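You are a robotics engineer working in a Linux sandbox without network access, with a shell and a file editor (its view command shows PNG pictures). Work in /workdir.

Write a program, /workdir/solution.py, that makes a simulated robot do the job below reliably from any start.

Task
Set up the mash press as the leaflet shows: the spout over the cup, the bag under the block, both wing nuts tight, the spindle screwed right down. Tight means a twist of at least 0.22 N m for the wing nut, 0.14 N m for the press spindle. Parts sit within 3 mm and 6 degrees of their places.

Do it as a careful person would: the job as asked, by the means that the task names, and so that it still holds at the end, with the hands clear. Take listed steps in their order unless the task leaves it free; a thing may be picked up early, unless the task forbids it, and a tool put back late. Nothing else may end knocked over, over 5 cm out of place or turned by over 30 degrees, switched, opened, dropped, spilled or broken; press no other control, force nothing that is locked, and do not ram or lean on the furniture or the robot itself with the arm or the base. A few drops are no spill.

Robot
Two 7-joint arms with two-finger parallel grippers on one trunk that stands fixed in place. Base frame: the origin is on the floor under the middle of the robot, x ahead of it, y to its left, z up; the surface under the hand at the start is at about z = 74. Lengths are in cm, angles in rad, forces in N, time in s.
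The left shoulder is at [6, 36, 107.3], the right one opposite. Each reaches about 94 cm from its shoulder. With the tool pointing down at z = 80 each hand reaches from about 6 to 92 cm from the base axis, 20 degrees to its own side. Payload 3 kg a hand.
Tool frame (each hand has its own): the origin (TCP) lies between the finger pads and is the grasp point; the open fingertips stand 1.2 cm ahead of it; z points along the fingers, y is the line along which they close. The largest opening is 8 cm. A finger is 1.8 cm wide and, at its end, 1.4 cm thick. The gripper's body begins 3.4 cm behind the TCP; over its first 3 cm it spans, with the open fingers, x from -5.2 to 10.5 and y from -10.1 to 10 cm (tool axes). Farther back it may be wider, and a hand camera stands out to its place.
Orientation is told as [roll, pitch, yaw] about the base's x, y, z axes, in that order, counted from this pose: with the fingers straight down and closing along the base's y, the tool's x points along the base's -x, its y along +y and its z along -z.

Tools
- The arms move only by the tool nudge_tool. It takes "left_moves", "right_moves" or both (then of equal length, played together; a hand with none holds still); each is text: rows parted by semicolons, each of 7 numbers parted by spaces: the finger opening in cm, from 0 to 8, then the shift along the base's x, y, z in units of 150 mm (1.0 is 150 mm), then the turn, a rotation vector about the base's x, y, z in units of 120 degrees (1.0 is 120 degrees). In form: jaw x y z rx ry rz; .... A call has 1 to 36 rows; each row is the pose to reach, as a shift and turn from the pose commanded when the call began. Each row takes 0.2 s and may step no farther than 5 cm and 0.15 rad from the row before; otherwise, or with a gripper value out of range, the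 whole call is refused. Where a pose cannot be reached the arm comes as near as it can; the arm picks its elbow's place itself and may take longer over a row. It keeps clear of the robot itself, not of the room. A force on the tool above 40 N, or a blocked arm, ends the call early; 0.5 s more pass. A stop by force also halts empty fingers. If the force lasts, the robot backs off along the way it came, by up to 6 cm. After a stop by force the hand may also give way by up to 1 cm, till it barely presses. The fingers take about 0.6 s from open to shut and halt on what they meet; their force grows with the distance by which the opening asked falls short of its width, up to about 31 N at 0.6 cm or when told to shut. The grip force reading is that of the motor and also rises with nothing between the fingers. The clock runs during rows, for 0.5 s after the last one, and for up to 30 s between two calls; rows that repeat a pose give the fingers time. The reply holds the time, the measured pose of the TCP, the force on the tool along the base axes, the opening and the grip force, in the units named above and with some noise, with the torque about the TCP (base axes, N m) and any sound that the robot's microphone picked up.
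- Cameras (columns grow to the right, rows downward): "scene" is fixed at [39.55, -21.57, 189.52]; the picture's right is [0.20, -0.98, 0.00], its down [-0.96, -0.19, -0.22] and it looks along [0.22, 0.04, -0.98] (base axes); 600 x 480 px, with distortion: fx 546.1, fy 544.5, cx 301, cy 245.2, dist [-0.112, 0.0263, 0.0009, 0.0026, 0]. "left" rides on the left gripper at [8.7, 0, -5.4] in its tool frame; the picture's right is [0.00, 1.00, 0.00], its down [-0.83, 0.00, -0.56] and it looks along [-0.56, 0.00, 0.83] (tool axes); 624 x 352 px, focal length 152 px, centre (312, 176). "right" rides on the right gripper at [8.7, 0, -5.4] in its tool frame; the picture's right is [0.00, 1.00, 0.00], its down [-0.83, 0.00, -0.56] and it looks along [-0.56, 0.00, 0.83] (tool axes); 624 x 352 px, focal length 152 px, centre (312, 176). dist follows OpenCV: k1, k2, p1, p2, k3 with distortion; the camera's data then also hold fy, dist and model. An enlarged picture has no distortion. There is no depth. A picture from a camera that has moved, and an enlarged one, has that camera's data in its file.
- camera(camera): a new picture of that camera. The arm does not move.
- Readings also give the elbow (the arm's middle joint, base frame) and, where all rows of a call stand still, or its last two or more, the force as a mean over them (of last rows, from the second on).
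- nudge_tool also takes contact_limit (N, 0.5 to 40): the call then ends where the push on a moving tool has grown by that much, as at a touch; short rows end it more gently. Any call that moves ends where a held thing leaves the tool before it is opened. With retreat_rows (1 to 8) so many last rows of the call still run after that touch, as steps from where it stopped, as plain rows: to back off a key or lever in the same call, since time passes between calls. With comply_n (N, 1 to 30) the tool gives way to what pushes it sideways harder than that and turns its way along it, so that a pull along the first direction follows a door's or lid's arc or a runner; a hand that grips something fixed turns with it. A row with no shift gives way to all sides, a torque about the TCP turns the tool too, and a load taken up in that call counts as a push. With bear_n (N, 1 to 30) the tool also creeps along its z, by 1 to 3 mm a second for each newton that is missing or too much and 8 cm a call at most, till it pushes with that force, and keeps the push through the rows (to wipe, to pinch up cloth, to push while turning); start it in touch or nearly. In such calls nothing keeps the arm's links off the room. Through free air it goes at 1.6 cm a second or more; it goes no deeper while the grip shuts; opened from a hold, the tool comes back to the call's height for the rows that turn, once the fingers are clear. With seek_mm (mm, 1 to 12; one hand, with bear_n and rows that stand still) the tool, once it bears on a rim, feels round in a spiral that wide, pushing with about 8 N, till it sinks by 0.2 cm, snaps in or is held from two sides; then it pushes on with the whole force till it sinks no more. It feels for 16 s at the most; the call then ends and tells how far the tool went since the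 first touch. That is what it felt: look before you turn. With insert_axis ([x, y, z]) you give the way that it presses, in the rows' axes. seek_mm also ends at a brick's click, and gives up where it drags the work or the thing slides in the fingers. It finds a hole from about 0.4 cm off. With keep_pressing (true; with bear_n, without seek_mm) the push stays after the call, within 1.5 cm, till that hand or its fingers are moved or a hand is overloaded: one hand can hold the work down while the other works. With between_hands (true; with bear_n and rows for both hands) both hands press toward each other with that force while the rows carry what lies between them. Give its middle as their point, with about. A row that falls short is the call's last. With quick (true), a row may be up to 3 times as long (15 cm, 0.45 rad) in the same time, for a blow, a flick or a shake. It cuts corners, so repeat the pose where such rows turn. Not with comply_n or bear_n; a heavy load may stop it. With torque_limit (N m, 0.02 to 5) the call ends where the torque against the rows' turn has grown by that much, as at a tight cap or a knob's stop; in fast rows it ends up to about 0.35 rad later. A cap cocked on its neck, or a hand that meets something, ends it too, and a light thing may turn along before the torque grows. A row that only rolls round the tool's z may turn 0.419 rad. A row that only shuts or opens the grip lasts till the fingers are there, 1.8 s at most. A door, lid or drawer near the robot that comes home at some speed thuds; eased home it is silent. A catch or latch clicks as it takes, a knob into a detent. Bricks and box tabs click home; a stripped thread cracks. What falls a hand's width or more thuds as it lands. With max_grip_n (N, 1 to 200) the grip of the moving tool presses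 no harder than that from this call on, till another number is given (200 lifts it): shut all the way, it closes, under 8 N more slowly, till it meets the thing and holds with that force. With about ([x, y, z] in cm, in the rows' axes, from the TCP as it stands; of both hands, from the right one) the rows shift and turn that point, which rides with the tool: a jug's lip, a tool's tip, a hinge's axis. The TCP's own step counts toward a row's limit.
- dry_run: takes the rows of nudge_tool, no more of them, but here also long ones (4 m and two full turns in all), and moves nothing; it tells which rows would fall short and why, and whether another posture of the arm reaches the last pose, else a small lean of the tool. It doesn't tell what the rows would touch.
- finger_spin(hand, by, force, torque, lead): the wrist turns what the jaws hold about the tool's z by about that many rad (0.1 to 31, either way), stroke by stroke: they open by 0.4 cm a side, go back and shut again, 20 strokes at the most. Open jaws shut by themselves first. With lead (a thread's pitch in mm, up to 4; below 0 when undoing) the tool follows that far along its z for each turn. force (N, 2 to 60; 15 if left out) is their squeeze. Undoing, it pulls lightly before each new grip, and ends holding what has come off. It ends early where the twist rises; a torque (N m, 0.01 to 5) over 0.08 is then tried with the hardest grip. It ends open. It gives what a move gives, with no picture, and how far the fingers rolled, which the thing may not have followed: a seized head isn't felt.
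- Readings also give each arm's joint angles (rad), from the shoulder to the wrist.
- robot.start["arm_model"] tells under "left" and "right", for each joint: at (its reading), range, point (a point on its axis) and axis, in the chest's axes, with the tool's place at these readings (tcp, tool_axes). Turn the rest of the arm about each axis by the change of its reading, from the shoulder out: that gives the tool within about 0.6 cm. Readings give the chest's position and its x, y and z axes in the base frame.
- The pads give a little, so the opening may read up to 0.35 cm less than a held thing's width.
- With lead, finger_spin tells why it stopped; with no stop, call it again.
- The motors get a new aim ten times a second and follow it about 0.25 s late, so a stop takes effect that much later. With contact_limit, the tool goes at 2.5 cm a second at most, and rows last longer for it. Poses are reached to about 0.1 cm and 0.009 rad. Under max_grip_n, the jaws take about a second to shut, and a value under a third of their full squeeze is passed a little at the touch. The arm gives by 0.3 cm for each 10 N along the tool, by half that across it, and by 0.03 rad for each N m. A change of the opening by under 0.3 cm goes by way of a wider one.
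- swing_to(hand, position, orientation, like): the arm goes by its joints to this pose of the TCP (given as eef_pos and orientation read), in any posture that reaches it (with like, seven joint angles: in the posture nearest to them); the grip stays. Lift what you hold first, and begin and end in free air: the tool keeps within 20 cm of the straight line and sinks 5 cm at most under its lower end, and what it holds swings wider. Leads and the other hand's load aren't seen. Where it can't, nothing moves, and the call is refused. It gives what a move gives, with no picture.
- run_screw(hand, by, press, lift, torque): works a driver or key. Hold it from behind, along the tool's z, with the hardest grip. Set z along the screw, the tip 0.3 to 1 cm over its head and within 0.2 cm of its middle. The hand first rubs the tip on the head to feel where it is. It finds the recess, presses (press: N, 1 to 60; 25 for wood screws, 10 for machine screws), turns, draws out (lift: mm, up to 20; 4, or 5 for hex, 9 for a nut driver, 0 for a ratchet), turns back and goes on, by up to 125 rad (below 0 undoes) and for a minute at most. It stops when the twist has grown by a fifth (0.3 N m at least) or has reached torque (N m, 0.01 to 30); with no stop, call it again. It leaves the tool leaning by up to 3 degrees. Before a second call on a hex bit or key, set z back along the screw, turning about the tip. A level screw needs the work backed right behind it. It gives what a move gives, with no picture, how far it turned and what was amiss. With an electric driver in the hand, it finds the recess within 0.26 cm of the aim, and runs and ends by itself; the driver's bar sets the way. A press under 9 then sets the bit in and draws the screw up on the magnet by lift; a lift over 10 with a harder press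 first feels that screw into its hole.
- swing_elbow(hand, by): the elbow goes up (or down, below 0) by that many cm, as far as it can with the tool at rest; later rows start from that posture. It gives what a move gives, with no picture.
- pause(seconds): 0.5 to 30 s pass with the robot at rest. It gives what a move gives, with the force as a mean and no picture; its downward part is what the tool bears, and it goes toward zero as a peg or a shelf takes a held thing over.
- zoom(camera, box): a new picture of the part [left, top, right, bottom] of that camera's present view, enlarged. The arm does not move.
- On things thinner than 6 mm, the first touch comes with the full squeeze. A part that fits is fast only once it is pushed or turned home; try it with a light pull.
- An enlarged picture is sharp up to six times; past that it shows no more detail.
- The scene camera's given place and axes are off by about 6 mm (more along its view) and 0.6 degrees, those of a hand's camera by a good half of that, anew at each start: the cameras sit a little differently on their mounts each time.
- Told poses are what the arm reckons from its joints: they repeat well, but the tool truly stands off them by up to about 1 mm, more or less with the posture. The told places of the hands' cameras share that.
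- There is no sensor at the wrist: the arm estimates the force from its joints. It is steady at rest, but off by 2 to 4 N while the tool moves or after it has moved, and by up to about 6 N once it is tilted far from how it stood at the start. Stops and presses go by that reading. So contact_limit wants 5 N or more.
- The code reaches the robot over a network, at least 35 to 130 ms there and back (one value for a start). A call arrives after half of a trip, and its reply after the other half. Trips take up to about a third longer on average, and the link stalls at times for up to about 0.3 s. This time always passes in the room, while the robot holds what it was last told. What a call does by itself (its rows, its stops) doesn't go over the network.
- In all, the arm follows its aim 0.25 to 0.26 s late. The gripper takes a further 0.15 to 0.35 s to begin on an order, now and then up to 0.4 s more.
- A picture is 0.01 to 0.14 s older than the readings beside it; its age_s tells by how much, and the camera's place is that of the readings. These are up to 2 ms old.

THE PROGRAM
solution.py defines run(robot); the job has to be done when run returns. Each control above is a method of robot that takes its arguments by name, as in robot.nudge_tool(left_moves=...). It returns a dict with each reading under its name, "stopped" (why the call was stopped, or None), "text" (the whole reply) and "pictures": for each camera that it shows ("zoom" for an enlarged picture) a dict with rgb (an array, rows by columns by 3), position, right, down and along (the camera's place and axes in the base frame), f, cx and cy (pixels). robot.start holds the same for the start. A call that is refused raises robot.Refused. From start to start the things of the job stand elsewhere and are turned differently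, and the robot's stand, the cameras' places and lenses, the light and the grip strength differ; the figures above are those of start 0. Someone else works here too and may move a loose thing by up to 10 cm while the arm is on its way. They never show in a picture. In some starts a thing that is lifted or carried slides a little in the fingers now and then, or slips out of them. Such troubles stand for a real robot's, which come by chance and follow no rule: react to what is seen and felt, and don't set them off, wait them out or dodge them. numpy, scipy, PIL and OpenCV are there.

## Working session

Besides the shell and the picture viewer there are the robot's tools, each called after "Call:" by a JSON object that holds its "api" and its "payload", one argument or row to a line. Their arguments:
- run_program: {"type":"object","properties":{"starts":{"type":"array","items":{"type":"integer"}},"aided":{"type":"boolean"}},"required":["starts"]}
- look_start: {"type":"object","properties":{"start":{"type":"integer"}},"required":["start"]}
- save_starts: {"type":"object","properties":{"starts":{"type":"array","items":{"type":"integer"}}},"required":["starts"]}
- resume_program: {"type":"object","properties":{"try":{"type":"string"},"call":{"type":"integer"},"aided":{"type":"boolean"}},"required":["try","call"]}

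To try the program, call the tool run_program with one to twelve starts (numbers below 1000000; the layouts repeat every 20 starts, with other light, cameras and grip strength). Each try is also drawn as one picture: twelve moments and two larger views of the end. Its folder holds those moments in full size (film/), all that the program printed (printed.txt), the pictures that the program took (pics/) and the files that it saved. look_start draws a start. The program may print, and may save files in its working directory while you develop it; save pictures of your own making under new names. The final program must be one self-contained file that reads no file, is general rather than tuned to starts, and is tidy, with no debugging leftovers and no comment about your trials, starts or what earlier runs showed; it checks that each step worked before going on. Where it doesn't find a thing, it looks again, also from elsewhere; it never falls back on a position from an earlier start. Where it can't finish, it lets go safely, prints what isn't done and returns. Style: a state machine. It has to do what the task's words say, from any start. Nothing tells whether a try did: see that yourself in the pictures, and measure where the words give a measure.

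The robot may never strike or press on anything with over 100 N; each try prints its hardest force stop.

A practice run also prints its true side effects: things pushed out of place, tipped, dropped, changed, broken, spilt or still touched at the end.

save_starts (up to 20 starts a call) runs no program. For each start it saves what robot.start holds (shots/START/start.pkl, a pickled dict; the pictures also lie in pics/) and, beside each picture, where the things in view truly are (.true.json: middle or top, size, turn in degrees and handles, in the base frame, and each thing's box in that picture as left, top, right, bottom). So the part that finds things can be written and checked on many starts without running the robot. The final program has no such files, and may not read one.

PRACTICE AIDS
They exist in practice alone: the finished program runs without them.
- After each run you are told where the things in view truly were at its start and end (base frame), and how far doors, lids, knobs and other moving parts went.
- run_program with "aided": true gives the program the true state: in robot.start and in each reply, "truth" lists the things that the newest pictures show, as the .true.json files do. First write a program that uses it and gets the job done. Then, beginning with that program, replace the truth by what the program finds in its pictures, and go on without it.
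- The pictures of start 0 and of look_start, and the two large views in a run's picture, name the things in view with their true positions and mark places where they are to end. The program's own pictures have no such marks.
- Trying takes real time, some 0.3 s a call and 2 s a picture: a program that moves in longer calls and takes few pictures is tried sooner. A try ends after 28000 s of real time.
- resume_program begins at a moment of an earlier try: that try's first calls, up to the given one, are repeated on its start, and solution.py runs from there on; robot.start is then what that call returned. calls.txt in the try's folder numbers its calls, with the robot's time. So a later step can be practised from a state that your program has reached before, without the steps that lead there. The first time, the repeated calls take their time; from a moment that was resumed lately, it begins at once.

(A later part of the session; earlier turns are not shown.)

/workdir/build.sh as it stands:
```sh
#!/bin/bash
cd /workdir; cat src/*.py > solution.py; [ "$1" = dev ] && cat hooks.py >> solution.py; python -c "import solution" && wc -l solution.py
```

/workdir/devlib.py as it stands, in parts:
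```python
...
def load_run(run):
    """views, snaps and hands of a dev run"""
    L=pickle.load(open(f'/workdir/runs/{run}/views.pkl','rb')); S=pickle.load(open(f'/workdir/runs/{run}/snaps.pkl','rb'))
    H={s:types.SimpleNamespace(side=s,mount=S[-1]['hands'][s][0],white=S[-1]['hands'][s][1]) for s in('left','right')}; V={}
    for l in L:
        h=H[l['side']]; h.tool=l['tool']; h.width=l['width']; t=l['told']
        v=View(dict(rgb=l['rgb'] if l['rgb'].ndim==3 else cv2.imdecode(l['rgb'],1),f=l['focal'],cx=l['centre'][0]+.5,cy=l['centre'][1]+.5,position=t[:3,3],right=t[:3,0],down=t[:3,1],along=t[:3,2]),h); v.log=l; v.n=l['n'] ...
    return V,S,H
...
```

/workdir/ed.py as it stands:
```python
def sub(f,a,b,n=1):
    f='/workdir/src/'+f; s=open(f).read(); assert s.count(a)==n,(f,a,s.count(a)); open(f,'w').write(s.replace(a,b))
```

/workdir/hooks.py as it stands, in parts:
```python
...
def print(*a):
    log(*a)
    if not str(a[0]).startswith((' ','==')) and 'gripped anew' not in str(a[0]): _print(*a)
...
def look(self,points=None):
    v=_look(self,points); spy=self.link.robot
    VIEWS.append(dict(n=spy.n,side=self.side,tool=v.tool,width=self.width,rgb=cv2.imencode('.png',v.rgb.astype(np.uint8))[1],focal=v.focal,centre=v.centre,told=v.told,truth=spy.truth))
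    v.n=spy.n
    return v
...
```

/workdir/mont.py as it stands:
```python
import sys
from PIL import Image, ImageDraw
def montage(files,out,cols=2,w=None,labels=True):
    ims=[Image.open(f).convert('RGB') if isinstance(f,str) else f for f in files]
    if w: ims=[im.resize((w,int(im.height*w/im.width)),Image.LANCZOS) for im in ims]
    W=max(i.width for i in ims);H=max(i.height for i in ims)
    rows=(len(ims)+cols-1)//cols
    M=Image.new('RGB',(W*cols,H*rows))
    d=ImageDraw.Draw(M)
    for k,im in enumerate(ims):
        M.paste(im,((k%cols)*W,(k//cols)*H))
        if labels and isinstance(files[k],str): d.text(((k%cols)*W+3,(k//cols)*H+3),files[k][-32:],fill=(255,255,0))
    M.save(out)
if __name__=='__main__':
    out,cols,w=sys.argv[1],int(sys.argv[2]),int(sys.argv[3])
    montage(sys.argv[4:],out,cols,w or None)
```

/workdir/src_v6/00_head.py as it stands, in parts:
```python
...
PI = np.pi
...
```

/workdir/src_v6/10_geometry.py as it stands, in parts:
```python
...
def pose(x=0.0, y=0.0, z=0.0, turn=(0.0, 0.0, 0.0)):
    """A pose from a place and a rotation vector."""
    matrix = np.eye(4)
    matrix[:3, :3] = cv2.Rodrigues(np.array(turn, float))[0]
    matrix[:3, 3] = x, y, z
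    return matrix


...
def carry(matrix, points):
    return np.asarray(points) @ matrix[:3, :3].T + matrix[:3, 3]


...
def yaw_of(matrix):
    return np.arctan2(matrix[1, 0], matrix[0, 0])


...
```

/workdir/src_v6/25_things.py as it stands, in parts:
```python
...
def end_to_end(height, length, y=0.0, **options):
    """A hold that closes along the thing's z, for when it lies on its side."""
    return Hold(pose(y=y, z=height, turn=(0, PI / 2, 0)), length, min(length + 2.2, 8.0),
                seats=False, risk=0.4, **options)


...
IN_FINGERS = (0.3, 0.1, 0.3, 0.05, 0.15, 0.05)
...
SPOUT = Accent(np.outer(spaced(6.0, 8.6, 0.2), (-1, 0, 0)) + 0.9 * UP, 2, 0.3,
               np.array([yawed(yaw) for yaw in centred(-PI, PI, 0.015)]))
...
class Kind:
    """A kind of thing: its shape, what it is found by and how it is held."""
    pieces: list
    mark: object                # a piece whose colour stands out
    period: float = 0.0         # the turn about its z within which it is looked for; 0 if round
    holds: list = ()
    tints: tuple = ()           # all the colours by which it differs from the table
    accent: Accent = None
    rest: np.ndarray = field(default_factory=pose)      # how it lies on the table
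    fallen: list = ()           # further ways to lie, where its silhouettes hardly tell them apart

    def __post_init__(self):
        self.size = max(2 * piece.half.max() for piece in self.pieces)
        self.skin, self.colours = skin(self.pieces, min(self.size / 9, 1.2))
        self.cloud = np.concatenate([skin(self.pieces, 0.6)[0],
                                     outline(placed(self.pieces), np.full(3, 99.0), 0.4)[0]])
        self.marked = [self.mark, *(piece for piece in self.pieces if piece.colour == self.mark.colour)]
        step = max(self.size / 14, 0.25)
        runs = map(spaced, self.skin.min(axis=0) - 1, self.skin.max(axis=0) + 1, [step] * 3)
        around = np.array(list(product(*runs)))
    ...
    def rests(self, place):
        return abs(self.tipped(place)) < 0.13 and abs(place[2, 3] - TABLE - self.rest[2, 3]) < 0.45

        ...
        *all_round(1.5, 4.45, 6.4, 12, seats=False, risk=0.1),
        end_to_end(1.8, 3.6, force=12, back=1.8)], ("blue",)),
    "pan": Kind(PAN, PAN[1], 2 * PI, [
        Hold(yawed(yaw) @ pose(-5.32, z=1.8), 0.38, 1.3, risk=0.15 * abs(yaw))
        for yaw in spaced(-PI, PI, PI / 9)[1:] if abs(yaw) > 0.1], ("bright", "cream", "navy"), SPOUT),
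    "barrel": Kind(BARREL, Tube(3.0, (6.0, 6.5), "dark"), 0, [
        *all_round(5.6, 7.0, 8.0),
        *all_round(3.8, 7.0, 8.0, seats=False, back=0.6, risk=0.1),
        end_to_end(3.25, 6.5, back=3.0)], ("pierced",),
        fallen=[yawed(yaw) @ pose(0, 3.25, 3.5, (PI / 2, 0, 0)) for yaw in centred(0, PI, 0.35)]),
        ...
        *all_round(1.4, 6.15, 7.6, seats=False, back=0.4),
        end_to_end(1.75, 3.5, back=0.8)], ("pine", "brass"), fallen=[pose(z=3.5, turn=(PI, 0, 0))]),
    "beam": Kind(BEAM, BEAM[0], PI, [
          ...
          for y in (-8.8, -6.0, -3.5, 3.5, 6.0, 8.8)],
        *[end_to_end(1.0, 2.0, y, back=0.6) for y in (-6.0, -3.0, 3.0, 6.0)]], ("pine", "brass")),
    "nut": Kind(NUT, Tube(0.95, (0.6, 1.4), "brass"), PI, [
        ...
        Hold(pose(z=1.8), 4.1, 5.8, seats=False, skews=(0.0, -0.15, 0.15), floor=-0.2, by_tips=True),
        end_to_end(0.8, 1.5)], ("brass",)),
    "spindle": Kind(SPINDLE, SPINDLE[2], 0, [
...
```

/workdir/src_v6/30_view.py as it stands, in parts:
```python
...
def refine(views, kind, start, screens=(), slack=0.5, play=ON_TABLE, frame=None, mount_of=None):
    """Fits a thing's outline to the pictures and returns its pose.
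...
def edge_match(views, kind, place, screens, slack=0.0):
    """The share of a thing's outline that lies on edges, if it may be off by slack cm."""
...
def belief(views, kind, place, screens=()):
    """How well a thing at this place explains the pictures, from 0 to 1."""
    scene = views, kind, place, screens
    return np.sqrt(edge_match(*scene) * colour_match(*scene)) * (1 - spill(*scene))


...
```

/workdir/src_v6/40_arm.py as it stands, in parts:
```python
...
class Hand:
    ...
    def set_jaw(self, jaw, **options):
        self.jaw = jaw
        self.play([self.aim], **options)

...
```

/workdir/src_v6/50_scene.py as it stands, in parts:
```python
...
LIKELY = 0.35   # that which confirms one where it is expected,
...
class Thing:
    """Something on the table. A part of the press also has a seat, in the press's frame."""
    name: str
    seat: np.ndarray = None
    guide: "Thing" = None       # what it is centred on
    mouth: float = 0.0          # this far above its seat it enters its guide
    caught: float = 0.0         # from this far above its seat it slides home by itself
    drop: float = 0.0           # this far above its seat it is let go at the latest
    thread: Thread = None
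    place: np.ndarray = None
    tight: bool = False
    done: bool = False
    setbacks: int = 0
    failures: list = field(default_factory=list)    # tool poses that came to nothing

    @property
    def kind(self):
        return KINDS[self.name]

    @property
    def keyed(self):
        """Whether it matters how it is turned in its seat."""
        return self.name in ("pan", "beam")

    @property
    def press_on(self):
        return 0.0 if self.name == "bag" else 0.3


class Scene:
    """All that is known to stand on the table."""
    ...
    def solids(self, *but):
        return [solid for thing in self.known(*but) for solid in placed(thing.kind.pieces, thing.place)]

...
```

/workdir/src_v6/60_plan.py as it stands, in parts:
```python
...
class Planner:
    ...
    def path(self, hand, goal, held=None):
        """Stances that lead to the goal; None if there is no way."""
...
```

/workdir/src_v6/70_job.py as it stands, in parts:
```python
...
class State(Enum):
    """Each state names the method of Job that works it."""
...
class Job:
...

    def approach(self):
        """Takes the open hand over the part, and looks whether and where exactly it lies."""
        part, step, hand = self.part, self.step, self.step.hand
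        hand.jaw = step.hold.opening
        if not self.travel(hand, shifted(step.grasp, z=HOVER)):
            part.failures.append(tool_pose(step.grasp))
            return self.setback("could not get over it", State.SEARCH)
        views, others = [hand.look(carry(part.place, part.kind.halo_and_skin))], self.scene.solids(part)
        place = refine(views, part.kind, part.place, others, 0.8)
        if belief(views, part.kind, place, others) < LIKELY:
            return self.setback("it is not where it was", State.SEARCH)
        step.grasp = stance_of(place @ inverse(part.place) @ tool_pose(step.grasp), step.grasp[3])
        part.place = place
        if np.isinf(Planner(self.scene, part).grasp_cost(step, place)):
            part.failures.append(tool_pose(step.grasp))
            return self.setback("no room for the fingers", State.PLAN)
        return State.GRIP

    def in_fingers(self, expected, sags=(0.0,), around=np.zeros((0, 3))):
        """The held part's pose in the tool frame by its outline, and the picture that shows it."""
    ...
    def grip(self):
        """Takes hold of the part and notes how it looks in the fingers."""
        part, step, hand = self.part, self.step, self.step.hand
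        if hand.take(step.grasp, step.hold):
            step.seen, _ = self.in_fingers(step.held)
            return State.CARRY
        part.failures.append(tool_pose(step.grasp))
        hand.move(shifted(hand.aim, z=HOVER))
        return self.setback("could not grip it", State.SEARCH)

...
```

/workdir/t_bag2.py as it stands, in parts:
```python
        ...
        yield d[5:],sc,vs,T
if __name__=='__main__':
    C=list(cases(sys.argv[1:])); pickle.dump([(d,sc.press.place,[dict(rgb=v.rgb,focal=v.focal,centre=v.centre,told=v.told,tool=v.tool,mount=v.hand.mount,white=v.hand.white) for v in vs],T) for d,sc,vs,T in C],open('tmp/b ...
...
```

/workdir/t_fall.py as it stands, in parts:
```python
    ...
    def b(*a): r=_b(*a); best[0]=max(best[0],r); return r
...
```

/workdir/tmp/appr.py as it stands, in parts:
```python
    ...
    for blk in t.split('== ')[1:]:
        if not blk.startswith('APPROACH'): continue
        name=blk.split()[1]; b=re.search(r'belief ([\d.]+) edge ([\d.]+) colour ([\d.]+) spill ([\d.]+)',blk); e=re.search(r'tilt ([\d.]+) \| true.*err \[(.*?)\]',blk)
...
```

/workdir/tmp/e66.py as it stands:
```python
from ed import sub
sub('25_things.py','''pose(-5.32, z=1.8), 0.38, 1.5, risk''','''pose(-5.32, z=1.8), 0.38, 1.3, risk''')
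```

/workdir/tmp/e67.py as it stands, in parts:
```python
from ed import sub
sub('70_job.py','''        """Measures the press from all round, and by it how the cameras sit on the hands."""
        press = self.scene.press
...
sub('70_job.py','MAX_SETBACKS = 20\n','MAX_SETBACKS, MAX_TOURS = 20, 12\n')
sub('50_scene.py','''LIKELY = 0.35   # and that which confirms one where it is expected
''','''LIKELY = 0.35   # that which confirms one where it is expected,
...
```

```bash
cd /workdir; cat > t_moved.py <<'EOF'
from devlib import *
import collections
from multiprocessing import Pool
def one(run):
    V,S,H=load_run(run); out=[]; rng=np.random.default_rng(1)
    for s,nx in zip(S,S[1:]):
        if s['state']!='APPROACH' or nx['state']!='GRIP' or nx['n'] not in V: continue
        sc=Scene()
        for th,d in zip(sc.things,nx['things']): vars(th).update(d)
        part=sc.parts[s['part']]; k=part.kind; v=V[nx['n']]; others=sc.solids(part); P=part.place
        if not k.rests(P): continue
        b0=belief([v],k,P,others); e0=edge_match([v],k,P,others)
        for d in (1.5,2.5,4,6):
            for a in (0,PI/2,PI,-PI/2,rng.uniform(0,7)):
                a=a+yaw_of(P); start=pose(d*np.cos(a),d*np.sin(a))@P
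                p=refine([v],k,start,others,.8); err=np.linalg.norm(carry(p,k.skin)-carry(P,k.skin),axis=1).max() if k.period or part.name=='spindle' else np.linalg.norm((p-P)[:2,3])
                out.append((part.name,d,err,belief([v],k,p,others),edge_match([v],k,p,others),b0,e0))
    return out
if __name__=='__main__':
    runs=[os.path.basename(d) for d in sorted(glob.glob('runs/060*'))][:6]
    with Pool(2) as p: R=sum(p.map(one,runs,1),[])
    pickle.dump(R,open('tmp/moved.pkl','wb'))
    for name in sorted({r[0] for r in R}):
        for d in (1.5,2.5,4,6):
            A=np.array([r[2:] for r in R if r[0]==name and r[1]==d]); W=A[A[:,0]>.5]
            print(name,d,'wrong %d/%d'%(len(W),len(A)),'belief top',np.sort(W[:,1])[::-1][:4],'ratio',np.sort(W[:,1]/W[:,3])[::-1][:3],'>.35: %d'%(W[:,1]>.35).sum(),'>.5: %d'%(W[:,1]>.5).sum())
EOF
timeout 570 python3 t_moved.py
```

```text
bag 1.5 wrong 11/60 belief top [0.37 0.36 0.34 0.34] ratio [0.56 0.53 0.53] >.35: 2 >.5: 0
bag 2.5 wrong 60/60 belief top [0.31 0.31 0.3  0.3 ] ratio [0.52 0.51 0.51] >.35: 0 >.5: 0
bag 4 wrong 60/60 belief top [0.26 0.22 0.2  0.2 ] ratio [0.39 0.33 0.31] >.35: 0 >.5: 0
bag 6 wrong 60/60 belief top [0.21 0.18 0.18 0.18] ratio [0.37 0.32 0.31] >.35: 0 >.5: 0
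barrel 1.5 wrong 16/45 belief top [0.47 0.46 0.46 0.45] ratio [0.79 0.68 0.67] >.35: 12 >.5: 0
barrel 2.5 wrong 45/45 belief top [0.36 0.36 0.36 0.36] ratio [0.6  0.57 0.54] >.35: 5 >.5: 0
barrel 4 wrong 45/45 belief top [0.34 0.33 0.33 0.32] ratio [0.5  0.49 0.48] >.35: 0 >.5: 0
barrel 6 wrong 45/45 belief top [0.52 0.52 0.51 0.51] ratio [0.77 0.76 0.74] >.35: 26 >.5: 4
beam 1.5 wrong 43/45 belief top [0.7  0.66 0.66 0.66] ratio [1.12 1.03 0.95] >.35: 37 >.5: 31
beam 2.5 wrong 45/45 belief top [0.57 0.56 0.56 0.55] ratio [1.08 1.07 0.69] >.35: 21 >.5: 12
beam 4 wrong 45/45 belief top [0.52 0.5  0.5  0.5 ] ratio [1.27 1.04 0.62] >.35: 18 >.5: 3
beam 6 wrong 45/45 belief top [0.85 0.47 0.47 0.47] ratio [2.14 0.74 0.6 ] >.35: 15 >.5: 1
block 1.5 wrong 20/35 belief top [0.41 0.4  0.39 0.38] ratio [0.51 0.48 0.47] >.35: 6 >.5: 0
block 2.5 wrong 35/35 belief top [0.26 0.25 0.24 0.24] ratio [0.33 0.32 0.31] >.35: 0 >.5: 0
block 4 wrong 35/35 belief top [0.19 0.18 0.18 0.17] ratio [0.25 0.23 0.23] >.35: 0 >.5: 0
block 6 wrong 35/35 belief top [0.24 0.12 0.11 0.11] ratio [0.28 0.14 0.13] >.35: 0 >.5: 0
cup 1.5 wrong 8/35 belief top [0.42 0.41 0.4  0.34] ratio [0.55 0.54 0.53] >.35: 3 >.5: 0
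cup 2.5 wrong 35/35 belief top [0.31 0.3  0.29 0.29] ratio [0.41 0.41 0.39] >.35: 0 >.5: 0
cup 4 wrong 35/35 belief top [0.32 0.19 0.17 0.16] ratio [0.43 0.24 0.23] >.35: 0 >.5: 0
cup 6 wrong 35/35 belief top [0.15 0.12 0.11 0.11] ratio [0.19 0.15 0.15] >.35: 0 >.5: 0
nut 1.5 wrong 70/80 belief top [0.58 0.58 0.58 0.56] ratio [0.76 0.75 0.74] >.35: 33 >.5: 8
nut 2.5 wrong 80/80 belief top [0.28 0.26 0.26 0.25] ratio [0.35 0.34 0.34] >.35: 0 >.5: 0
nut 4 wrong 80/80 belief top [0.28 0.23 0.23 0.23] ratio [0.35 0.32 0.31] >.35: 0 >.5: 0
nut 6 wrong 80/80 belief top [0.18 0.17 0.15 0.14] ratio [0.23 0.21 0.2 ] >.35: 0 >.5: 0
pan 1.5 wrong 28/30 belief top [0.44 0.43 0.43 0.42] ratio [0.78 0.77 0.75] >.35: 18 >.5: 0
pan 2.5 wrong 30/30 belief top [0.31 0.31 0.29 0.29] ratio [0.55 0.52 0.5 ] >.35: 0 >.5: 0
pan 4 wrong 30/30 belief top [0.26 0.25 0.25 0.24] ratio [0.45 0.44 0.44] >.35: 0 >.5: 0
pan 6 wrong 30/30 belief top [0.21 0.18 0.18 0.17] ratio [0.37 0.31 0.31] >.35: 0 >.5: 0
spindle 1.5 wrong 49/60 belief top [0.62 0.49 0.46 0.45] ratio [1.14 0.87 0.82] >.35: 21 >.5: 1
spindle 2.5 wrong 60/60 belief top [0.5  0.47 0.46 0.45] ratio [0.84 0.83 0.82] >.35: 19 >.5: 0
spindle 4 wrong 60/60 belief top [0.42 0.39 0.36 0.35] ratio [0.66 0.63 0.63] >.35: 3 >.5: 0
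spindle 6 wrong 60/60 belief top [0.45 0.44 0.43 0.42] ratio [0.72 0.68 0.67] >.35: 9 >.5: 0
```

```bash
cd /workdir; cat > t_grip.py <<'EOF'
from devlib import *
import collections
from multiprocessing import Pool
def one(run):
    try: V,S,H=load_run(run)
    except Exception: return []
    out=[]
    for s,nx in zip(S,S[1:]):
        if s['state']!='GRIP' or nx['state']!='CARRY' or nx['n'] not in V: continue
        sc=Scene()
        for th,d in zip(sc.things,nx['things']): vars(th).update(d)
        part=sc.parts[s['part']]; k=part.kind; v=V[nx['n']]; others=sc.solids(part); P=part.place
        p=refine([v],k,P,others,.3,IN_FINGERS,v.tool)
        out.append((part.name,k.rests(P),belief([v],k,p,others),edge_match([v],k,p,others),run,nx['n']))
    return out
if __name__=='__main__':
    runs=[os.path.basename(d) for d in sorted(glob.glob('runs/060*')+glob.glob('runs/05[6-9]*')+glob.glob('runs/049*'))]
    with Pool(2) as p: R=sum(p.map(one,runs,1),[])
    for key in sorted({r[:2] for r in R}):
        A=sorted([r for r in R if r[:2]==key],key=lambda r:r[2]); b=np.array([r[2] for r in A])
        print(key,len(A),b[:5],np.percentile(b,[10,50]),A[0][3:])
EOF
timeout 570 python3 t_grip.py
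```

```text
('bag', np.False_) 2 [0.32 0.67] [0.36 0.5 ] (np.float64(0.4927189102440693), '049_start105', 131)
('bag', np.True_) 68 [0.37 0.39 0.43 0.43 0.44] [0.46 0.69] (np.float64(0.673987243579823), '060_start87', 158)
('barrel', np.False_) 1 [0.58] [0.58 0.58] (np.float64(0.7779954757326081), '049_start63', 137)
('barrel', np.True_) 48 [0.55 0.56 0.61 0.61 0.62] [0.62 0.69] (np.float64(0.8176843663255221), '059_start77', 86)
('beam', np.False_) 2 [0.67 0.79] [0.68 0.73] (np.float64(0.7161338739857304), '060_start88', 257)
('beam', np.True_) 18 [0.35 0.72 0.73 0.73 0.76] [0.73 0.79] (np.float64(0.31294493177296423), '060_start88', 217)
('block', np.True_) 21 [0.67 0.7  0.73 0.74 0.74] [0.73 0.78] (np.float64(0.8494187011134462), '060_start87', 206)
('cup', np.False_) 2 [0.79 0.89] [0.8  0.84] (np.float64(0.8507054913772699), '049_start51', 75)
('cup', np.True_) 39 [0.67 0.68 0.69 0.71 0.73] [0.73 0.77] (np.float64(0.7705309707330439), '057_start67', 42)
('nut', np.False_) 24 [0.62 0.65 0.67 0.7  0.72] [0.68 0.76] (np.float64(0.9037164647449919), '056_start62', 106)
('nut', np.True_) 60 [0.65 0.67 0.68 0.68 0.68] [0.69 0.78] (np.float64(0.7786649781616605), '056_start62', 74)
('pan', np.True_) 39 [0.42 0.47 0.48 0.48 0.49] [0.49 0.53] (np.float64(0.5917880154676078), '060_start88', 57)
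('spindle', np.True_) 29 [0.52 0.54 0.55 0.56 0.56] [0.55 0.65] (np.float64(0.4915052219139109), '060_start85', 399)
```

```bash
cd /workdir; cat > tmp/e68.py <<'EOF'
from ed import sub
f='25_things.py'
sub(f,'''    fallen: list = ()           # further ways to lie, where its silhouettes hardly tell them apart
''','''    fallen: list = ()           # further ways to lie, where its silhouettes hardly tell them apart
    plain: float = 0.52         # the belief that a close picture gives where it has not been moved
''')
sub(f,'''force=12, back=1.8)], ("blue",)),''','''force=12, back=1.8)], ("blue",), plain=0.65),''')
sub(f,'''if abs(yaw) > 0.1], ("bright", "cream", "navy"), SPOUT),''','''if abs(yaw) > 0.1],
        ("bright", "cream", "navy"), SPOUT, plain=0.46),''')
sub(f,'''back=3.0)], ("pierced",),''','''back=3.0)], ("pierced",), plain=0.58,''')
sub(f,'''back=0.8)], ("pine", "brass"), fallen=[pose(z=3.5, turn=(PI, 0, 0))]),''','''back=0.8)], ("pine", "brass"), plain=0.65,
        fallen=[pose(z=3.5, turn=(PI, 0, 0))]),''')
sub(f,'''for y in (-6.0, -3.0, 3.0, 6.0)]], ("pine", "brass")),''','''for y in (-6.0, -3.0, 3.0, 6.0)]], ("pine", "brass"), plain=0.72),''')
sub(f,'''end_to_end(0.8, 1.5)], ("brass",)),''','''end_to_end(0.8, 1.5)], ("brass",), plain=0.62),''')
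sub('50_scene.py','''    failures: list = field(default_factory=list)    # tool poses that came to nothing
''','''    failures: list = field(default_factory=list)    # tool poses that came to nothing
    doubted: np.ndarray = np.inf                    # where it last seemed to have been moved
''')
f='70_job.py'
sub(f,'''    def approach(self):
''','''    def shows(self, view, place, share=1.0):
        """Whether a close picture shows the part at this place; less will do if it was found there anew."""
        part = self.part
        least = LIKELY if np.linalg.norm(place[:3, 3] - part.doubted) < 1.0 else part.kind.plain
        if belief([view], part.kind, place, self.scene.solids(part)) > share * least:
            return True
        part.doubted = place[:3, 3]
        return False

    def approach(self):
''')
sub(f,'''        views, others = [hand.look(carry(part.place, part.kind.halo_and_skin))], self.scene.solids(part)
        place = refine(views, part.kind, part.place, others, 0.8)
        if belief(views, part.kind, place, others) < LIKELY:
''','''        view = hand.look(carry(part.place, part.kind.halo_and_skin))
        place = refine([view], part.kind, part.place, self.scene.solids(part), 0.8)
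        if not self.shows(view, place):
''')
sub(f,'''            step.seen, _ = self.in_fingers(step.held)
            return State.CARRY
''','''            step.seen, view = self.in_fingers(step.held)
            if self.shows(view, hand.tool @ step.seen, 0.8):
                return State.CARRY
            hand.set_jaw(step.hold.opening)
''')
EOF
PYTHONPATH=. python3 tmp/e68.py; awk 'length>110' src/*.py; cat hooks.py
```

```text
# ================= DEV HOOKS =================
import pickle, os, time, json, sys
np.set_printoptions(precision=2, suppress=True, linewidth=200)
def vec(P): return np.r_[P[:3,3],np.degrees(Rotation.from_matrix(P[:3,:3]).as_rotvec())]
_print=print; LOG=open('log.txt','w') if 'runs' in os.getcwd() else None
def log(*a):
    if LOG: _print(*a,file=LOG,flush=True)
def print(*a):
    log(*a)
    if not str(a[0]).startswith((' ','==')) and 'gripped anew' not in str(a[0]): _print(*a)
class Spy:
    def __init__(s,robot,n=0): s.r=robot; s.start=robot.start; s.Refused=robot.Refused; s.n=n; s.truth=None
    def __getattr__(s,name):
        def f(**k):
            r=getattr(s.r,name)(**k); s.n+=1
            if r.get('truth') is not None: s.truth=r['truth']
            if name=='nudge_tool':
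                h='left' if 'left_moves' in k else 'right'; rows=k[h+'_moves'].count(';')+1
                extra=[l for l in r['text'].split('\n') if not l.startswith(('time','left_','right_','chest','left joints','right joints','stopped'))]
                log(f"   #{s.n} t={r['time']:.0f} {h[0]} n{rows} p={r[h+'_eef_pos']} o={r[h+'_orientation']} F={r[h+'_ft_force']} Tz={r[h+'_ft_torque'][2]} w={r[h+'_gripper_width']} el={r[h+'_elbow'][2]:.0f} q1={r[h+'_joint angles'][0]:.1f} q5={r[h+'_joint angles'][4]:.1f}",(r['stopped'] or '')[:110],*extra)
            elif name in('swing_elbow','swing_to'): log(f"   #{s.n} elbow {name} {r[k['hand']+'_elbow']} q5={r[k['hand']+'_joint angles'][4]:.1f}",r['stopped'])
            return r
        return f
VIEWS=[]; JOB=[None]
_look=Hand.look
def look(self,points=None):
    v=_look(self,points); spy=self.link.robot
    VIEWS.append(dict(n=spy.n,side=self.side,tool=v.tool,width=self.width,rgb=cv2.imencode('.png',v.rgb.astype(np.uint8))[1],focal=v.focal,centre=v.centre,told=v.told,truth=spy.truth))
    v.n=spy.n
    return v
Hand.look=look
NAMES={'cup':'drip cup','pan':'drip pan','barrel':'perforated barrel','bag':'cassava mash bag','block':'pressing block','beam':'cross beam','nut':'wing nut','spindle':'press spindle'}
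MID={'cup':(0,0,1.8),'pan':(-1.7,0,1),'barrel':(0,0,3.25),'bag':(0,0,2.6),'block':(0,0,1.75),'beam':(0,0,1.4),'nut':(0,0,1.2),'spindle':(0,0,5)}
def vs_truth(place):
    job=JOB[0]; c=carry(place,np.array(MID[job.part.name],float)); T=[t for t in job.link.robot.truth or [] if t['name']==NAMES[job.part.name]]
    if not T: return f'{c} tilt {np.degrees(tilt_of(place)):.1f}'
    t=min(T,key=lambda t:np.linalg.norm(t['centre']-c)); return f"{c} tilt {np.degrees(tilt_of(place)):.1f} | true {t['centre']} yaw {t['yaw']} tilt {t['tilt']} err {c-t['centre']}"
_belief=belief
def belief(views,kind,place,screens=()):
    b=_belief(views,kind,place,screens); who=sys._getframe(1).f_code.co_name; who=sys._getframe(2).f_code.co_name if who=='confirmed' else who
    if who in('approach','inspect'): print(f'   belief {b:.2f} edge {edge_match(views,kind,place,screens):.2f} colour {colour_match(views,kind,place,screens):.2f} spill {spill(views,kind,place,screens):.2f} views',[v.n for v in views])
    if who=='inspect': print('   seen',vs_truth(place),'off seat',vec(inverse(JOB[0].scene.seat_of(JOB[0].part))@place))
    if who in('search','hunt') and JOB[0].part and kind is JOB[0].part.kind and b>.47: print(f'   {who} {b:.2f}',vs_truth(place))
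    return b
_inf=Job.in_fingers
def in_fingers(self,expected,*a):
    seen,v=_inf(self,expected,*a); k=self.part.kind
    slid=np.linalg.norm(carry(seen,k.skin)-carry(expected,k.skin),axis=1).max()
    print('   held',vs_truth(v.tool@self.step.held),('slid' if expected is self.step.seen else 'bias')+f' {slid:.2f} change',vec(inverse(expected)@seen)); return seen,v
Job.in_fingers=in_fingers
def snapshot(job,state):
    st=job.part and job.step and dict(vars(job.step),hand=job.step.hand.side,hold=job.part.kind.holds.index(job.step.hold) if job.step.hold in job.part.kind.holds else None)
    return dict(n=job.link.robot.n,state=state.name,tours=job.tours,part=job.part and job.scene.parts.index(job.part),step=st,
        hands={h.side:(h.mount,h.white,h.jaw) for h in job.hands},
        things=[{k:getattr(t,k) for k in('place','tight','done','setbacks')}|dict(failures=list(t.failures)) for t in job.scene.things])
def restore(job,s):
    job.tours=s['tours']; job.part=None if s['part'] is None else job.scene.parts[s['part']]
    for h in job.hands: h.mount,h.white,h.jaw=s['hands'][h.side]; h.aim=h.stance
    for t,d in zip(job.scene.things,s['things']): vars(t).update(d)
    if s['step'] and s['step']['hold'] is not None:
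        job.step=Plan(**dict(s['step'],hand=job.right if s['step']['hand']=='right' else job.left,hold=job.part.kind.holds[s['step']['hold']]))
    return State[s['state']]
SNAPS=[]
def do(job,state):
    SNAPS.append(snapshot(job,state)); pickle.dump(SNAPS,open('snaps.pkl','wb'))
    print(f"== {state.name} {job.part.name if job.part else ''} @{job.link.robot.n} t={job.link.reply['time']:.0f}")
    t0=time.process_time(); nxt=getattr(job,state.name.lower())()
    if state is State.SURVEY: print('   found',[(t.name,None if t.place is None else vec(t.place)[[0,1,5]].round(1).tolist()) for t in job.scene.things],'\n   press',vec(job.scene.press.place) if job.scene.press.place is not None else None,'mount',vec(job.right.mount),f'cpu {time.process_time()-t0:.1f}')
    if state is State.PLAN and job.step: p=job.step; print(f"   plan {p.hand.side} hold {job.part.kind.holds.index(p.hold)} cost {p.cost:.1f} grasp {p.grasp} release {p.release} seats {p.seats} tipped {job.part.kind.tipped(job.part.place):.2f}>{job.part.kind.tipped(tool_pose(p.release)@p.held):.2f} cpu {time.process_time()-t0:.1f}")
    if state in(State.APPROACH,State.SEARCH,State.EXAMINE) and job.part.place is not None: print('   place',vs_truth(job.part.place),f'cpu {time.process_time()-t0:.1f}')
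    if state is State.SEAT and job.part.guide.name!='press': print('   guide',vec(job.part.guide.place))
    return nxt
def toss(job,rng,want=None,high=(2,5)):
    """turn a resting part over and let it fall at a free spot"""
    P=Planner(job.scene,job.part); kind=job.part.kind; want=want or rng.uniform(1.1,1.7)
    for plan in sorted(P.reaches(job.hands,job.part.place),key=lambda p:p.cost-1.5*min(lean_of(p.grasp),.6)):
        if not np.isfinite(P.grasp_cost(plan,job.part.place)): continue
        places=LEANS@plan.held
        if job.part.name=='beam': places=places[np.abs(places[:,2,1])<.3]
        lying=places[np.argmin(np.abs(np.abs(kind.tipped(places))-want))]; pts=carry(lying,kind.cloud); lying=pose(*-pts.mean(0)[:2],TABLE+rng.uniform(*high)-pts[:,2].min())@lying
        for spot in P.spots(plan.hand,plan.grasp[:2]):
            c,rel=P.best_release(plan,[yawed(y,*spot)@lying for y in rng.uniform(0,7,8)],1.5)
            if rel is not None:
                job.step=replace(plan,release=rel); st=State.APPROACH
                while st in(State.APPROACH,State.GRIP,State.CARRY,State.SET_DOWN): st=do(job,st)
                return st
    return State.PLAN
def dropping(job,rng,chance):
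    """open the fingers somewhere along a carry, once a part"""
    travel=job.travel; done=set()
    def f(hand,goal,held=None):
        if held is None or job.part in done or not job.step.seats or job.part.name not in chance or rng.random()>chance[job.part.name]: return travel(hand,goal,held)
        done.add(job.part); job.park(job.left); hand.lift_elbow(); path=Planner(job.scene,job.part).path(hand,goal,held)
        if not path: return False
        rows=between([hand.aim,*path],4.0,0.13); k=int(rng.uniform(.3,1)*len(rows)); hand.play(rows[:k])
        print(f'DEV drop {job.part.name} at row {k}/{len(rows)}',(hand.tool@held)[:3,3]); hand.set_jaw(job.step.hold.opening); hand.move(shifted(hand.aim,z=3)); hand.set_jaw(0.0); return False
    job.travel=f
def tilting(job,rng):
    sight=job.sight
    def f():
        held=sight()
        if job.part.name!='bag': return held
        a=rng.uniform(0,7); return held@turned_about(2.6*UP,.045*np.array([np.cos(a),np.sin(a),0]))
    job.sight=f
_peer=Job.peer
def peer(self):
    r=_peer(self); P=self.scene.press.place[:2,3]
    _print('peer',self.part.place[:2,3]-P,self.scene.barrel.place[:2,3]-P,[(t['name'][-4:],t['centre'][:2]) for t in self.link.robot.truth or [] if t['name'] in('cassava mash bag','perforated barrel','drip pan')]); return r
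Job.peer=peer
def run(robot):
    spy=Spy(robot); state=State.SURVEY
    cfg=json.load(open('/workdir/dev.json')); number=int(os.getcwd().split('start')[-1]); rng=np.random.default_rng(number); cfg.update(cfg.get(str(number),{}))
    if robot.start['time']>0.5:
        old=pickle.load(open(f"/workdir/runs/{cfg['try']}/snaps.pkl",'rb')); s=[s for s in old if s['n']==cfg['call']][cfg.get('which',0)]
        spy.n=cfg['call']; spy.start=pickle.load(open(f"/workdir/runs/{cfg['try']}/first.pkl",'rb'))
        job=Job(spy); job.link.call('pause',seconds=0.5); state=restore(job,s); state=State[cfg.get('state',state.name)]
    else: job=Job(spy)
    JOB[0]=job; pickle.dump(spy.start,open('first.pkl','wb'))
    if 'tilt' in cfg: tilting(job,rng)
    if 'drop' in cfg: dropping(job,rng,cfg['drop'])
    try:
        if 'mess' in cfg:
            do(job,State.SURVEY)
            for k in cfg['mess']:
                job.part=job.scene.parts[k]; job.step=None
                if job.part.place is None: continue
                state=toss(job,rng)
                for _ in range(3 if 'deep' in cfg else 0):
                    while state in(State.SEARCH,State.EXAMINE): state=do(job,state)
                    if state is not State.PLAN or tilt_of(job.part.place)>1.9: break
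                    state=toss(job,rng,2.2,(.3,.6)) if tilt_of(job.part.place)>1 else toss(job,rng)
                job.part.setbacks=12; job.part.failures=[]; first=vs_truth(job.part.place) if state is State.PLAN else None
                while state not in(State.FINISH,State.INSPECT) and not(state is State.PLAN and job.part.kind.rests(job.part.place)):
                    state=State.INSPECT if state is State.CHOOSE and job.part.place is None else do(job,State.EXAMINE if state is State.CHOOSE else state)
                    if state is State.PLAN and first is None: first=vs_truth(job.part.place)
                print(f'MESS {job.part.name} {state.name} setbacks {job.part.setbacks-12}\n  first',first,'\n  last ',None if job.part.place is None else vs_truth(job.part.place))
            state=State.FINISH
        while state is not State.END and [state.name,job.part and job.part.name]!=cfg.get('stop'): state=do(job,state)
    finally: pickle.dump(VIEWS,open('views.pkl','wb'))
```

```bash
cd /workdir; sed -i "s/if who in('approach','inspect')/if who in('shows','inspect')/" hooks.py; ./build.sh dev
```

```text
2085 solution.py
```

Call:
{"api": "run_program", "payload": {
  "starts": [91,92,93,94,95,96,97,99],
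  "aided": true
}}

```text
start 91: the program ran to its end; ended at 1142 s after 601 calls; force stops 0; side effects: none; picture: runs/061_start91/film.png
truly, at the start (base frame, cm): drip cup middle [54.2, -6.3, 75.8], turned -33.0 degrees; drip pan middle [50.9, 13.8, 75.0], turned -28.0 degrees; perforated barrel middle [78.6, -12.0, 77.3], turned 28.0 degrees; cassava mash bag middle [67.0, 3.6, 76.6], turned -85.0 degrees; pressing block middle [79.1, -37.0, 75.8], turned -100.0 degrees; cross beam middle [48.3, -30.2, 75.4], turned -78.0 degrees; wing nut middle [69.4, -39.2, 75.2], turned 87.0 degrees; wing nut middle [55.7, -44.2, 75.2], turned -13.0 degrees; press spindle middle [83.6, -48.2, 75.5], turned 109.0 degrees
truly, at the end (base frame, cm): drip cup middle [57.1, -19.0, 76.4], turned -112.0 degrees; drip pan middle [65.4, -18.9, 79.5], turned -92.0 degrees; perforated barrel middle [67.1, -19.0, 82.2], turned -126.0 degrees; cassava mash bag middle [67.1, -19.0, 82.0], turned -104.0 degrees; pressing block middle [67.1, -19.1, 86.4], turned -32.0 degrees; cross beam middle [67.1, -19.0, 91.4], turned -90.0 degrees; wing nut middle [67.1, -26.8, 93.2], turned 176.0 degrees; wing nut middle [67.1, -11.2, 93.2], turned 17.0 degrees; press spindle middle [67.1, -19.0, 93.2], turned 154.0 degrees
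barrel: it slipped from the fingers
barrel: it is not in its seat
bag: it lies off the middle
peer [-0.06  0.  ] [ 0.12 -0.11] [(' pan', [65.4, -19.0]), ('rrel', [67.1, -19.1]), (' bag', [67.0, -19.0])]
peer [-0.03  0.06] [ 0.04 -0.01] [(' pan', [65.4, -18.9]), ('rrel', [67.1, -19.0]), (' bag', [67.1, -19.0])]
nut: it slipped from the fingers
nut: could not grip it
nut: it slipped from the fingers
The press is set up.

start 92: the program ran to its end; ended at 1034 s after 532 calls; force stops 0; side effects: none; picture: runs/061_start92/film.png
truly, at the start (base frame, cm): drip cup middle [56.9, -8.4, 75.8], turned 42.0 degrees; drip pan middle [60.7, 6.6, 75.0], turned -24.0 degrees; perforated barrel middle [79.8, 11.8, 77.3], turned 61.0 degrees; cassava mash bag middle [69.4, 21.8, 76.6], turned -129.0 degrees; pressing block middle [83.4, -30.4, 75.8], turned -104.0 degrees; cross beam middle [42.7, -26.4, 75.4], turned 61.0 degrees; wing nut middle [69.4, -38.3, 75.2], turned 166.0 degrees; wing nut middle [68.5, -45.4, 75.2], turned 5.0 degrees; press spindle middle [93.5, -45.2, 75.5], turned -174.0 degrees
truly, at the end (base frame, cm): drip cup middle [62.1, -13.9, 76.4], turned -47.0 degrees; drip pan middle [70.3, -14.0, 79.5], turned -91.0 degrees; perforated barrel middle [72.1, -14.0, 82.2], turned 30.0 degrees; cassava mash bag middle [72.1, -13.8, 82.0], turned -167.0 degrees; pressing block middle [72.1, -13.8, 86.4], turned -115.0 degrees; cross beam middle [72.1, -13.9, 91.4], turned 90.0 degrees; wing nut middle [72.1, -21.8, 93.2], turned 177.0 degrees; wing nut middle [72.1, -6.2, 93.2], turned -4.0 degrees; press spindle middle [72.1, -13.9, 93.2], turned 135.0 degrees
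peer [-0.06  0.18] [0.03 0.04] [(' pan', [70.3, -14.0]), ('rrel', [72.1, -14.0]), (' bag', [72.1, -13.8])]
spindle: it is not where it was
The press is set up.

start 93: the program ran to its end; ended at 1021 s after 533 calls; force stops 0; side effects: none; picture: runs/061_start93/film.png
truly, at the start (base frame, cm): drip cup middle [59.4, -4.6, 75.8], turned -36.0 degrees; drip pan middle [54.7, 11.8, 75.0], turned 43.0 degrees; perforated barrel middle [82.8, 7.2, 77.3], turned -180.0 degrees; cassava mash bag middle [73.4, 18.4, 76.6], turned -14.0 degrees; pressing block middle [83.9, -22.6, 75.8], turned 63.0 degrees; cross beam middle [45.3, -26.0, 75.4], turned 166.0 degrees; wing nut middle [65.2, -31.5, 75.2], turned 77.0 degrees; wing nut middle [58.5, -38.2, 75.2], turned 13.0 degrees; press spindle middle [80.4, -33.4, 75.5], turned 56.0 degrees; new millstone middle [64.6, -57.5, 76.5], turned -80.0 degrees
truly, at the end (base frame, cm): drip cup middle [62.1, -14.0, 76.4], turned -85.0 degrees; drip pan middle [70.4, -13.9, 79.5], turned -91.0 degrees; perforated barrel middle [72.1, -13.9, 82.2], turned 79.0 degrees; cassava mash bag middle [72.2, -13.9, 82.0], turned -7.0 degrees; pressing block middle [72.1, -13.9, 86.4], turned 29.0 degrees; cross beam middle [72.1, -14.0, 91.4], turned -90.0 degrees; wing nut middle [72.1, -6.2, 93.2], turned 1.0 degrees; wing nut middle [72.1, -21.8, 93.2], turned -13.0 degrees; press spindle middle [72.1, -14.0, 93.2], turned 135.0 degrees
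cup: it is not where it was
peer [0.03 0.03] [0.03 0.05] [(' pan', [70.4, -13.9]), ('rrel', [72.1, -13.9]), (' bag', [72.1, -13.9])]
The press is set up.

start 94: the program ran to its end; ended at 1233 s after 602 calls; force stops 0; side effects: none; picture: runs/061_start94/film.png
truly, at the start (base frame, cm): drip cup middle [64.9, 1.2, 75.8], turned 171.0 degrees; drip pan middle [67.8, 12.5, 75.0], turned 78.0 degrees; perforated barrel middle [82.6, 13.3, 77.3], turned -39.0 degrees; cassava mash bag middle [78.0, 24.6, 76.6], turned -165.0 degrees; pressing block middle [86.4, -25.5, 75.8], turned -63.0 degrees; cross beam middle [52.8, -25.2, 75.4], turned -117.0 degrees; wing nut middle [73.9, -25.5, 75.2], turned -163.0 degrees; wing nut middle [64.3, -33.3, 75.2], turned 101.0 degrees; press spindle middle [87.0, -41.0, 75.5], turned -125.0 degrees
truly, at the end (base frame, cm): drip cup middle [67.1, -9.0, 76.4], turned 51.0 degrees; drip pan middle [75.3, -9.1, 79.5], turned -91.0 degrees; perforated barrel middle [77.0, -9.1, 82.2], turned -85.0 degrees; cassava mash bag middle [77.0, -9.0, 82.0], turned 123.0 degrees; pressing block middle [77.0, -9.1, 86.4], turned 5.0 degrees; cross beam middle [77.1, -9.0, 91.4], turned -90.0 degrees; wing nut middle [77.0, -1.2, 93.2], turned -35.0 degrees; wing nut middle [77.0, -16.8, 93.2], turned -4.0 degrees; press spindle middle [77.1, -9.0, 93.2], turned -157.0 degrees
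peer [-0.03  0.09] [ 0.01 -0.06] [(' pan', [75.3, -9.1]), ('rrel', [77.0, -9.1]), (' bag', [77.0, -9.0])]
spindle: it is not where it was
The press is set up.

start 95: the program ran to its end; ended at 931 s after 498 calls; force stops 0; side effects: none; picture: runs/061_start95/film.png
truly, at the start (base frame, cm): drip cup middle [48.7, -9.8, 75.8], turned -139.0 degrees; drip pan middle [61.2, 8.8, 75.0], turned 27.0 degrees; perforated barrel middle [78.7, -17.3, 77.3], turned 169.0 degrees; cassava mash bag middle [83.6, 8.1, 76.6], turned 95.0 degrees; pressing block middle [76.3, -38.6, 75.8], turned -135.0 degrees; cross beam middle [40.0, -44.9, 75.4], turned 127.0 degrees; wing nut middle [48.9, -31.2, 75.2], turned -153.0 degrees; wing nut middle [63.6, -42.3, 75.2], turned 173.0 degrees; press spindle middle [84.2, -47.5, 75.5], turned -7.0 degrees; new millstone middle [59.6, -62.5, 76.5], turned -80.0 degrees; spindle holder middle [73.1, -48.5, 75.8], turned -90.0 degrees
truly, at the end (base frame, cm): drip cup middle [57.1, -19.0, 76.4], turned 172.0 degrees; drip pan middle [65.4, -19.0, 79.5], turned -91.0 degrees; perforated barrel middle [67.0, -19.0, 82.2], turned -104.0 degrees; cassava mash bag middle [67.2, -19.0, 82.0], turned -52.0 degrees; pressing block middle [67.0, -19.1, 86.4], turned -33.0 degrees; cross beam middle [67.1, -19.0, 91.4], turned -90.0 degrees; wing nut middle [67.1, -11.2, 93.2], turned 178.0 degrees; wing nut middle [67.1, -26.8, 93.2], turned 171.0 degrees; press spindle middle [67.1, -19.0, 93.2], turned 124.0 degrees
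peer [0.06 0.  ] [ 0.02 -0.05] [(' pan', [65.4, -19.0]), ('rrel', [67.0, -19.0]), (' bag', [67.2, -19.0])]
The press is set up.

start 96: the program ran to its end; ended at 1238 s after 595 calls; force stops 0; side effects: none; picture: runs/061_start96/film.png
truly, at the start (base frame, cm): drip cup middle [44.9, -11.9, 75.8], turned 172.0 degrees; drip pan middle [55.1, 15.6, 75.0], turned 22.0 degrees; perforated barrel middle [71.5, 7.4, 77.3], turned 146.0 degrees; cassava mash bag middle [73.3, 24.8, 76.6], turned -56.0 degrees; pressing block middle [77.9, -33.8, 75.8], turned -105.0 degrees; cross beam middle [56.3, -36.0, 75.4], turned -76.0 degrees; wing nut middle [54.5, -17.5, 75.2], turned -121.0 degrees; wing nut middle [64.2, -36.7, 75.2], turned 53.0 degrees; press spindle middle [88.9, -41.5, 75.5], turned -34.0 degrees; new millstone middle [64.6, -57.5, 76.5], turned -80.0 degrees; thumb nut middle [58.1, -67.5, 74.8], turned 90.0 degrees; spindle holder middle [78.0, -43.5, 75.8], turned -90.0 degrees
truly, at the end (base frame, cm): drip cup middle [62.1, -14.0, 76.4], turned 123.0 degrees; drip pan middle [70.4, -14.0, 79.5], turned -92.0 degrees; perforated barrel middle [72.1, -14.0, 82.2], turned 145.0 degrees; cassava mash bag middle [72.1, -13.9, 82.0], turned -92.0 degrees; pressing block middle [72.1, -14.0, 86.4], turned -160.0 degrees; cross beam middle [72.1, -14.0, 91.4], turned -90.0 degrees; wing nut middle [72.1, -6.2, 93.2], turned -169.0 degrees; wing nut middle [72.1, -21.8, 93.2], turned 167.0 degrees; press spindle middle [72.1, -14.0, 93.2], turned 102.0 degrees
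bag: it is not where it was
peer [-0.03  0.03] [ 0.09 -0.  ] [(' pan', [70.4, -14.0]), ('rrel', [72.1, -14.0]), (' bag', [72.0, -13.9])]
nut: it slipped from the fingers
The press is set up.

start 97: the program ran to its end; ended at 908 s after 498 calls; force stops 0; side effects: none; picture: runs/061_start97/film.png
truly, at the start (base frame, cm): drip cup middle [46.6, -11.2, 75.8], turned -166.0 degrees; drip pan middle [54.2, 6.3, 75.0], turned 82.0 degrees; perforated barrel middle [79.1, -14.5, 77.3], turned -178.0 degrees; cassava mash bag middle [73.2, 0.2, 76.6], turned -65.0 degrees; pressing block middle [77.8, -37.9, 75.8], turned -130.0 degrees; cross beam middle [45.0, -27.6, 75.4], turned 130.0 degrees; wing nut middle [59.1, -42.0, 75.2], turned -126.0 degrees; wing nut middle [63.4, -51.5, 75.2], turned 148.0 degrees; press spindle middle [81.3, -49.6, 75.5], turned 177.0 degrees
truly, at the end (base frame, cm): drip cup middle [57.0, -18.9, 76.4], turned 145.0 degrees; drip pan middle [65.3, -18.9, 79.5], turned -89.0 degrees; perforated barrel middle [67.1, -18.9, 82.2], turned -89.0 degrees; cassava mash bag middle [67.1, -18.9, 82.0], turned -24.0 degrees; pressing block middle [67.1, -18.8, 86.4], turned -48.0 degrees; cross beam middle [67.0, -18.9, 91.4], turned -90.0 degrees; wing nut middle [67.1, -26.8, 93.2], turned 168.0 degrees; wing nut middle [67.1, -11.2, 93.2], turned -174.0 degrees; press spindle middle [67.0, -18.9, 93.2], turned -135.0 degrees
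peer [-0.03  0.  ] [0.01 0.04] [(' pan', [65.3, -18.9]), ('rrel', [67.1, -18.9]), (' bag', [67.1, -18.9])]
The press is set up.

start 99: the program ran to its end; ended at 1207 s after 620 calls; force stops 0; side effects: none; picture: runs/061_start99/film.png
truly, at the start (base frame, cm): drip cup middle [55.1, -2.6, 75.8], turned -141.0 degrees; drip pan middle [52.0, 13.8, 75.0], turned -94.0 degrees; perforated barrel middle [82.4, -26.6, 77.3], turned 66.0 degrees; cassava mash bag middle [74.2, 18.8, 76.6], turned 143.0 degrees; pressing block middle [76.2, -38.9, 75.8], turned -44.0 degrees; cross beam middle [59.9, -40.2, 75.4], turned -92.0 degrees; wing nut middle [66.9, -34.8, 75.2], turned 82.0 degrees; wing nut middle [69.8, -48.6, 75.2], turned -92.0 degrees; press spindle middle [83.5, -45.5, 75.5], turned 21.0 degrees
truly, at the end (base frame, cm): drip cup middle [62.0, -19.0, 76.4], turned 170.0 degrees; drip pan middle [70.3, -19.1, 79.5], turned -91.0 degrees; perforated barrel middle [72.1, -19.1, 82.2], turned 145.0 degrees; cassava mash bag middle [72.1, -18.9, 82.0], turned 75.0 degrees; pressing block middle [72.1, -19.1, 86.4], turned 28.0 degrees; cross beam middle [72.1, -19.0, 91.4], turned -90.0 degrees; wing nut middle [72.1, -26.8, 93.2], turned 0.0 degrees; wing nut middle [72.1, -11.2, 93.2], turned 165.0 degrees; press spindle middle [72.1, -19.0, 93.2], turned 112.0 degrees
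pan: it slipped from the fingers
bag: it lies off the middle
peer [0.06 0.12] [ 0.02 -0.08] [(' pan', [70.4, -19.0]), ('rrel', [72.1, -19.1]), (' bag', [72.2, -18.9])]
peer [0.06 0.12] [ 0.05 -0.05] [(' pan', [70.3, -19.1]), ('rrel', [72.1, -19.1]), (' bag', [72.1, -18.9])]
nut: it is not where it was
nut: it slipped from the fingers
spindle: it is not where it was
The press is set up.
```

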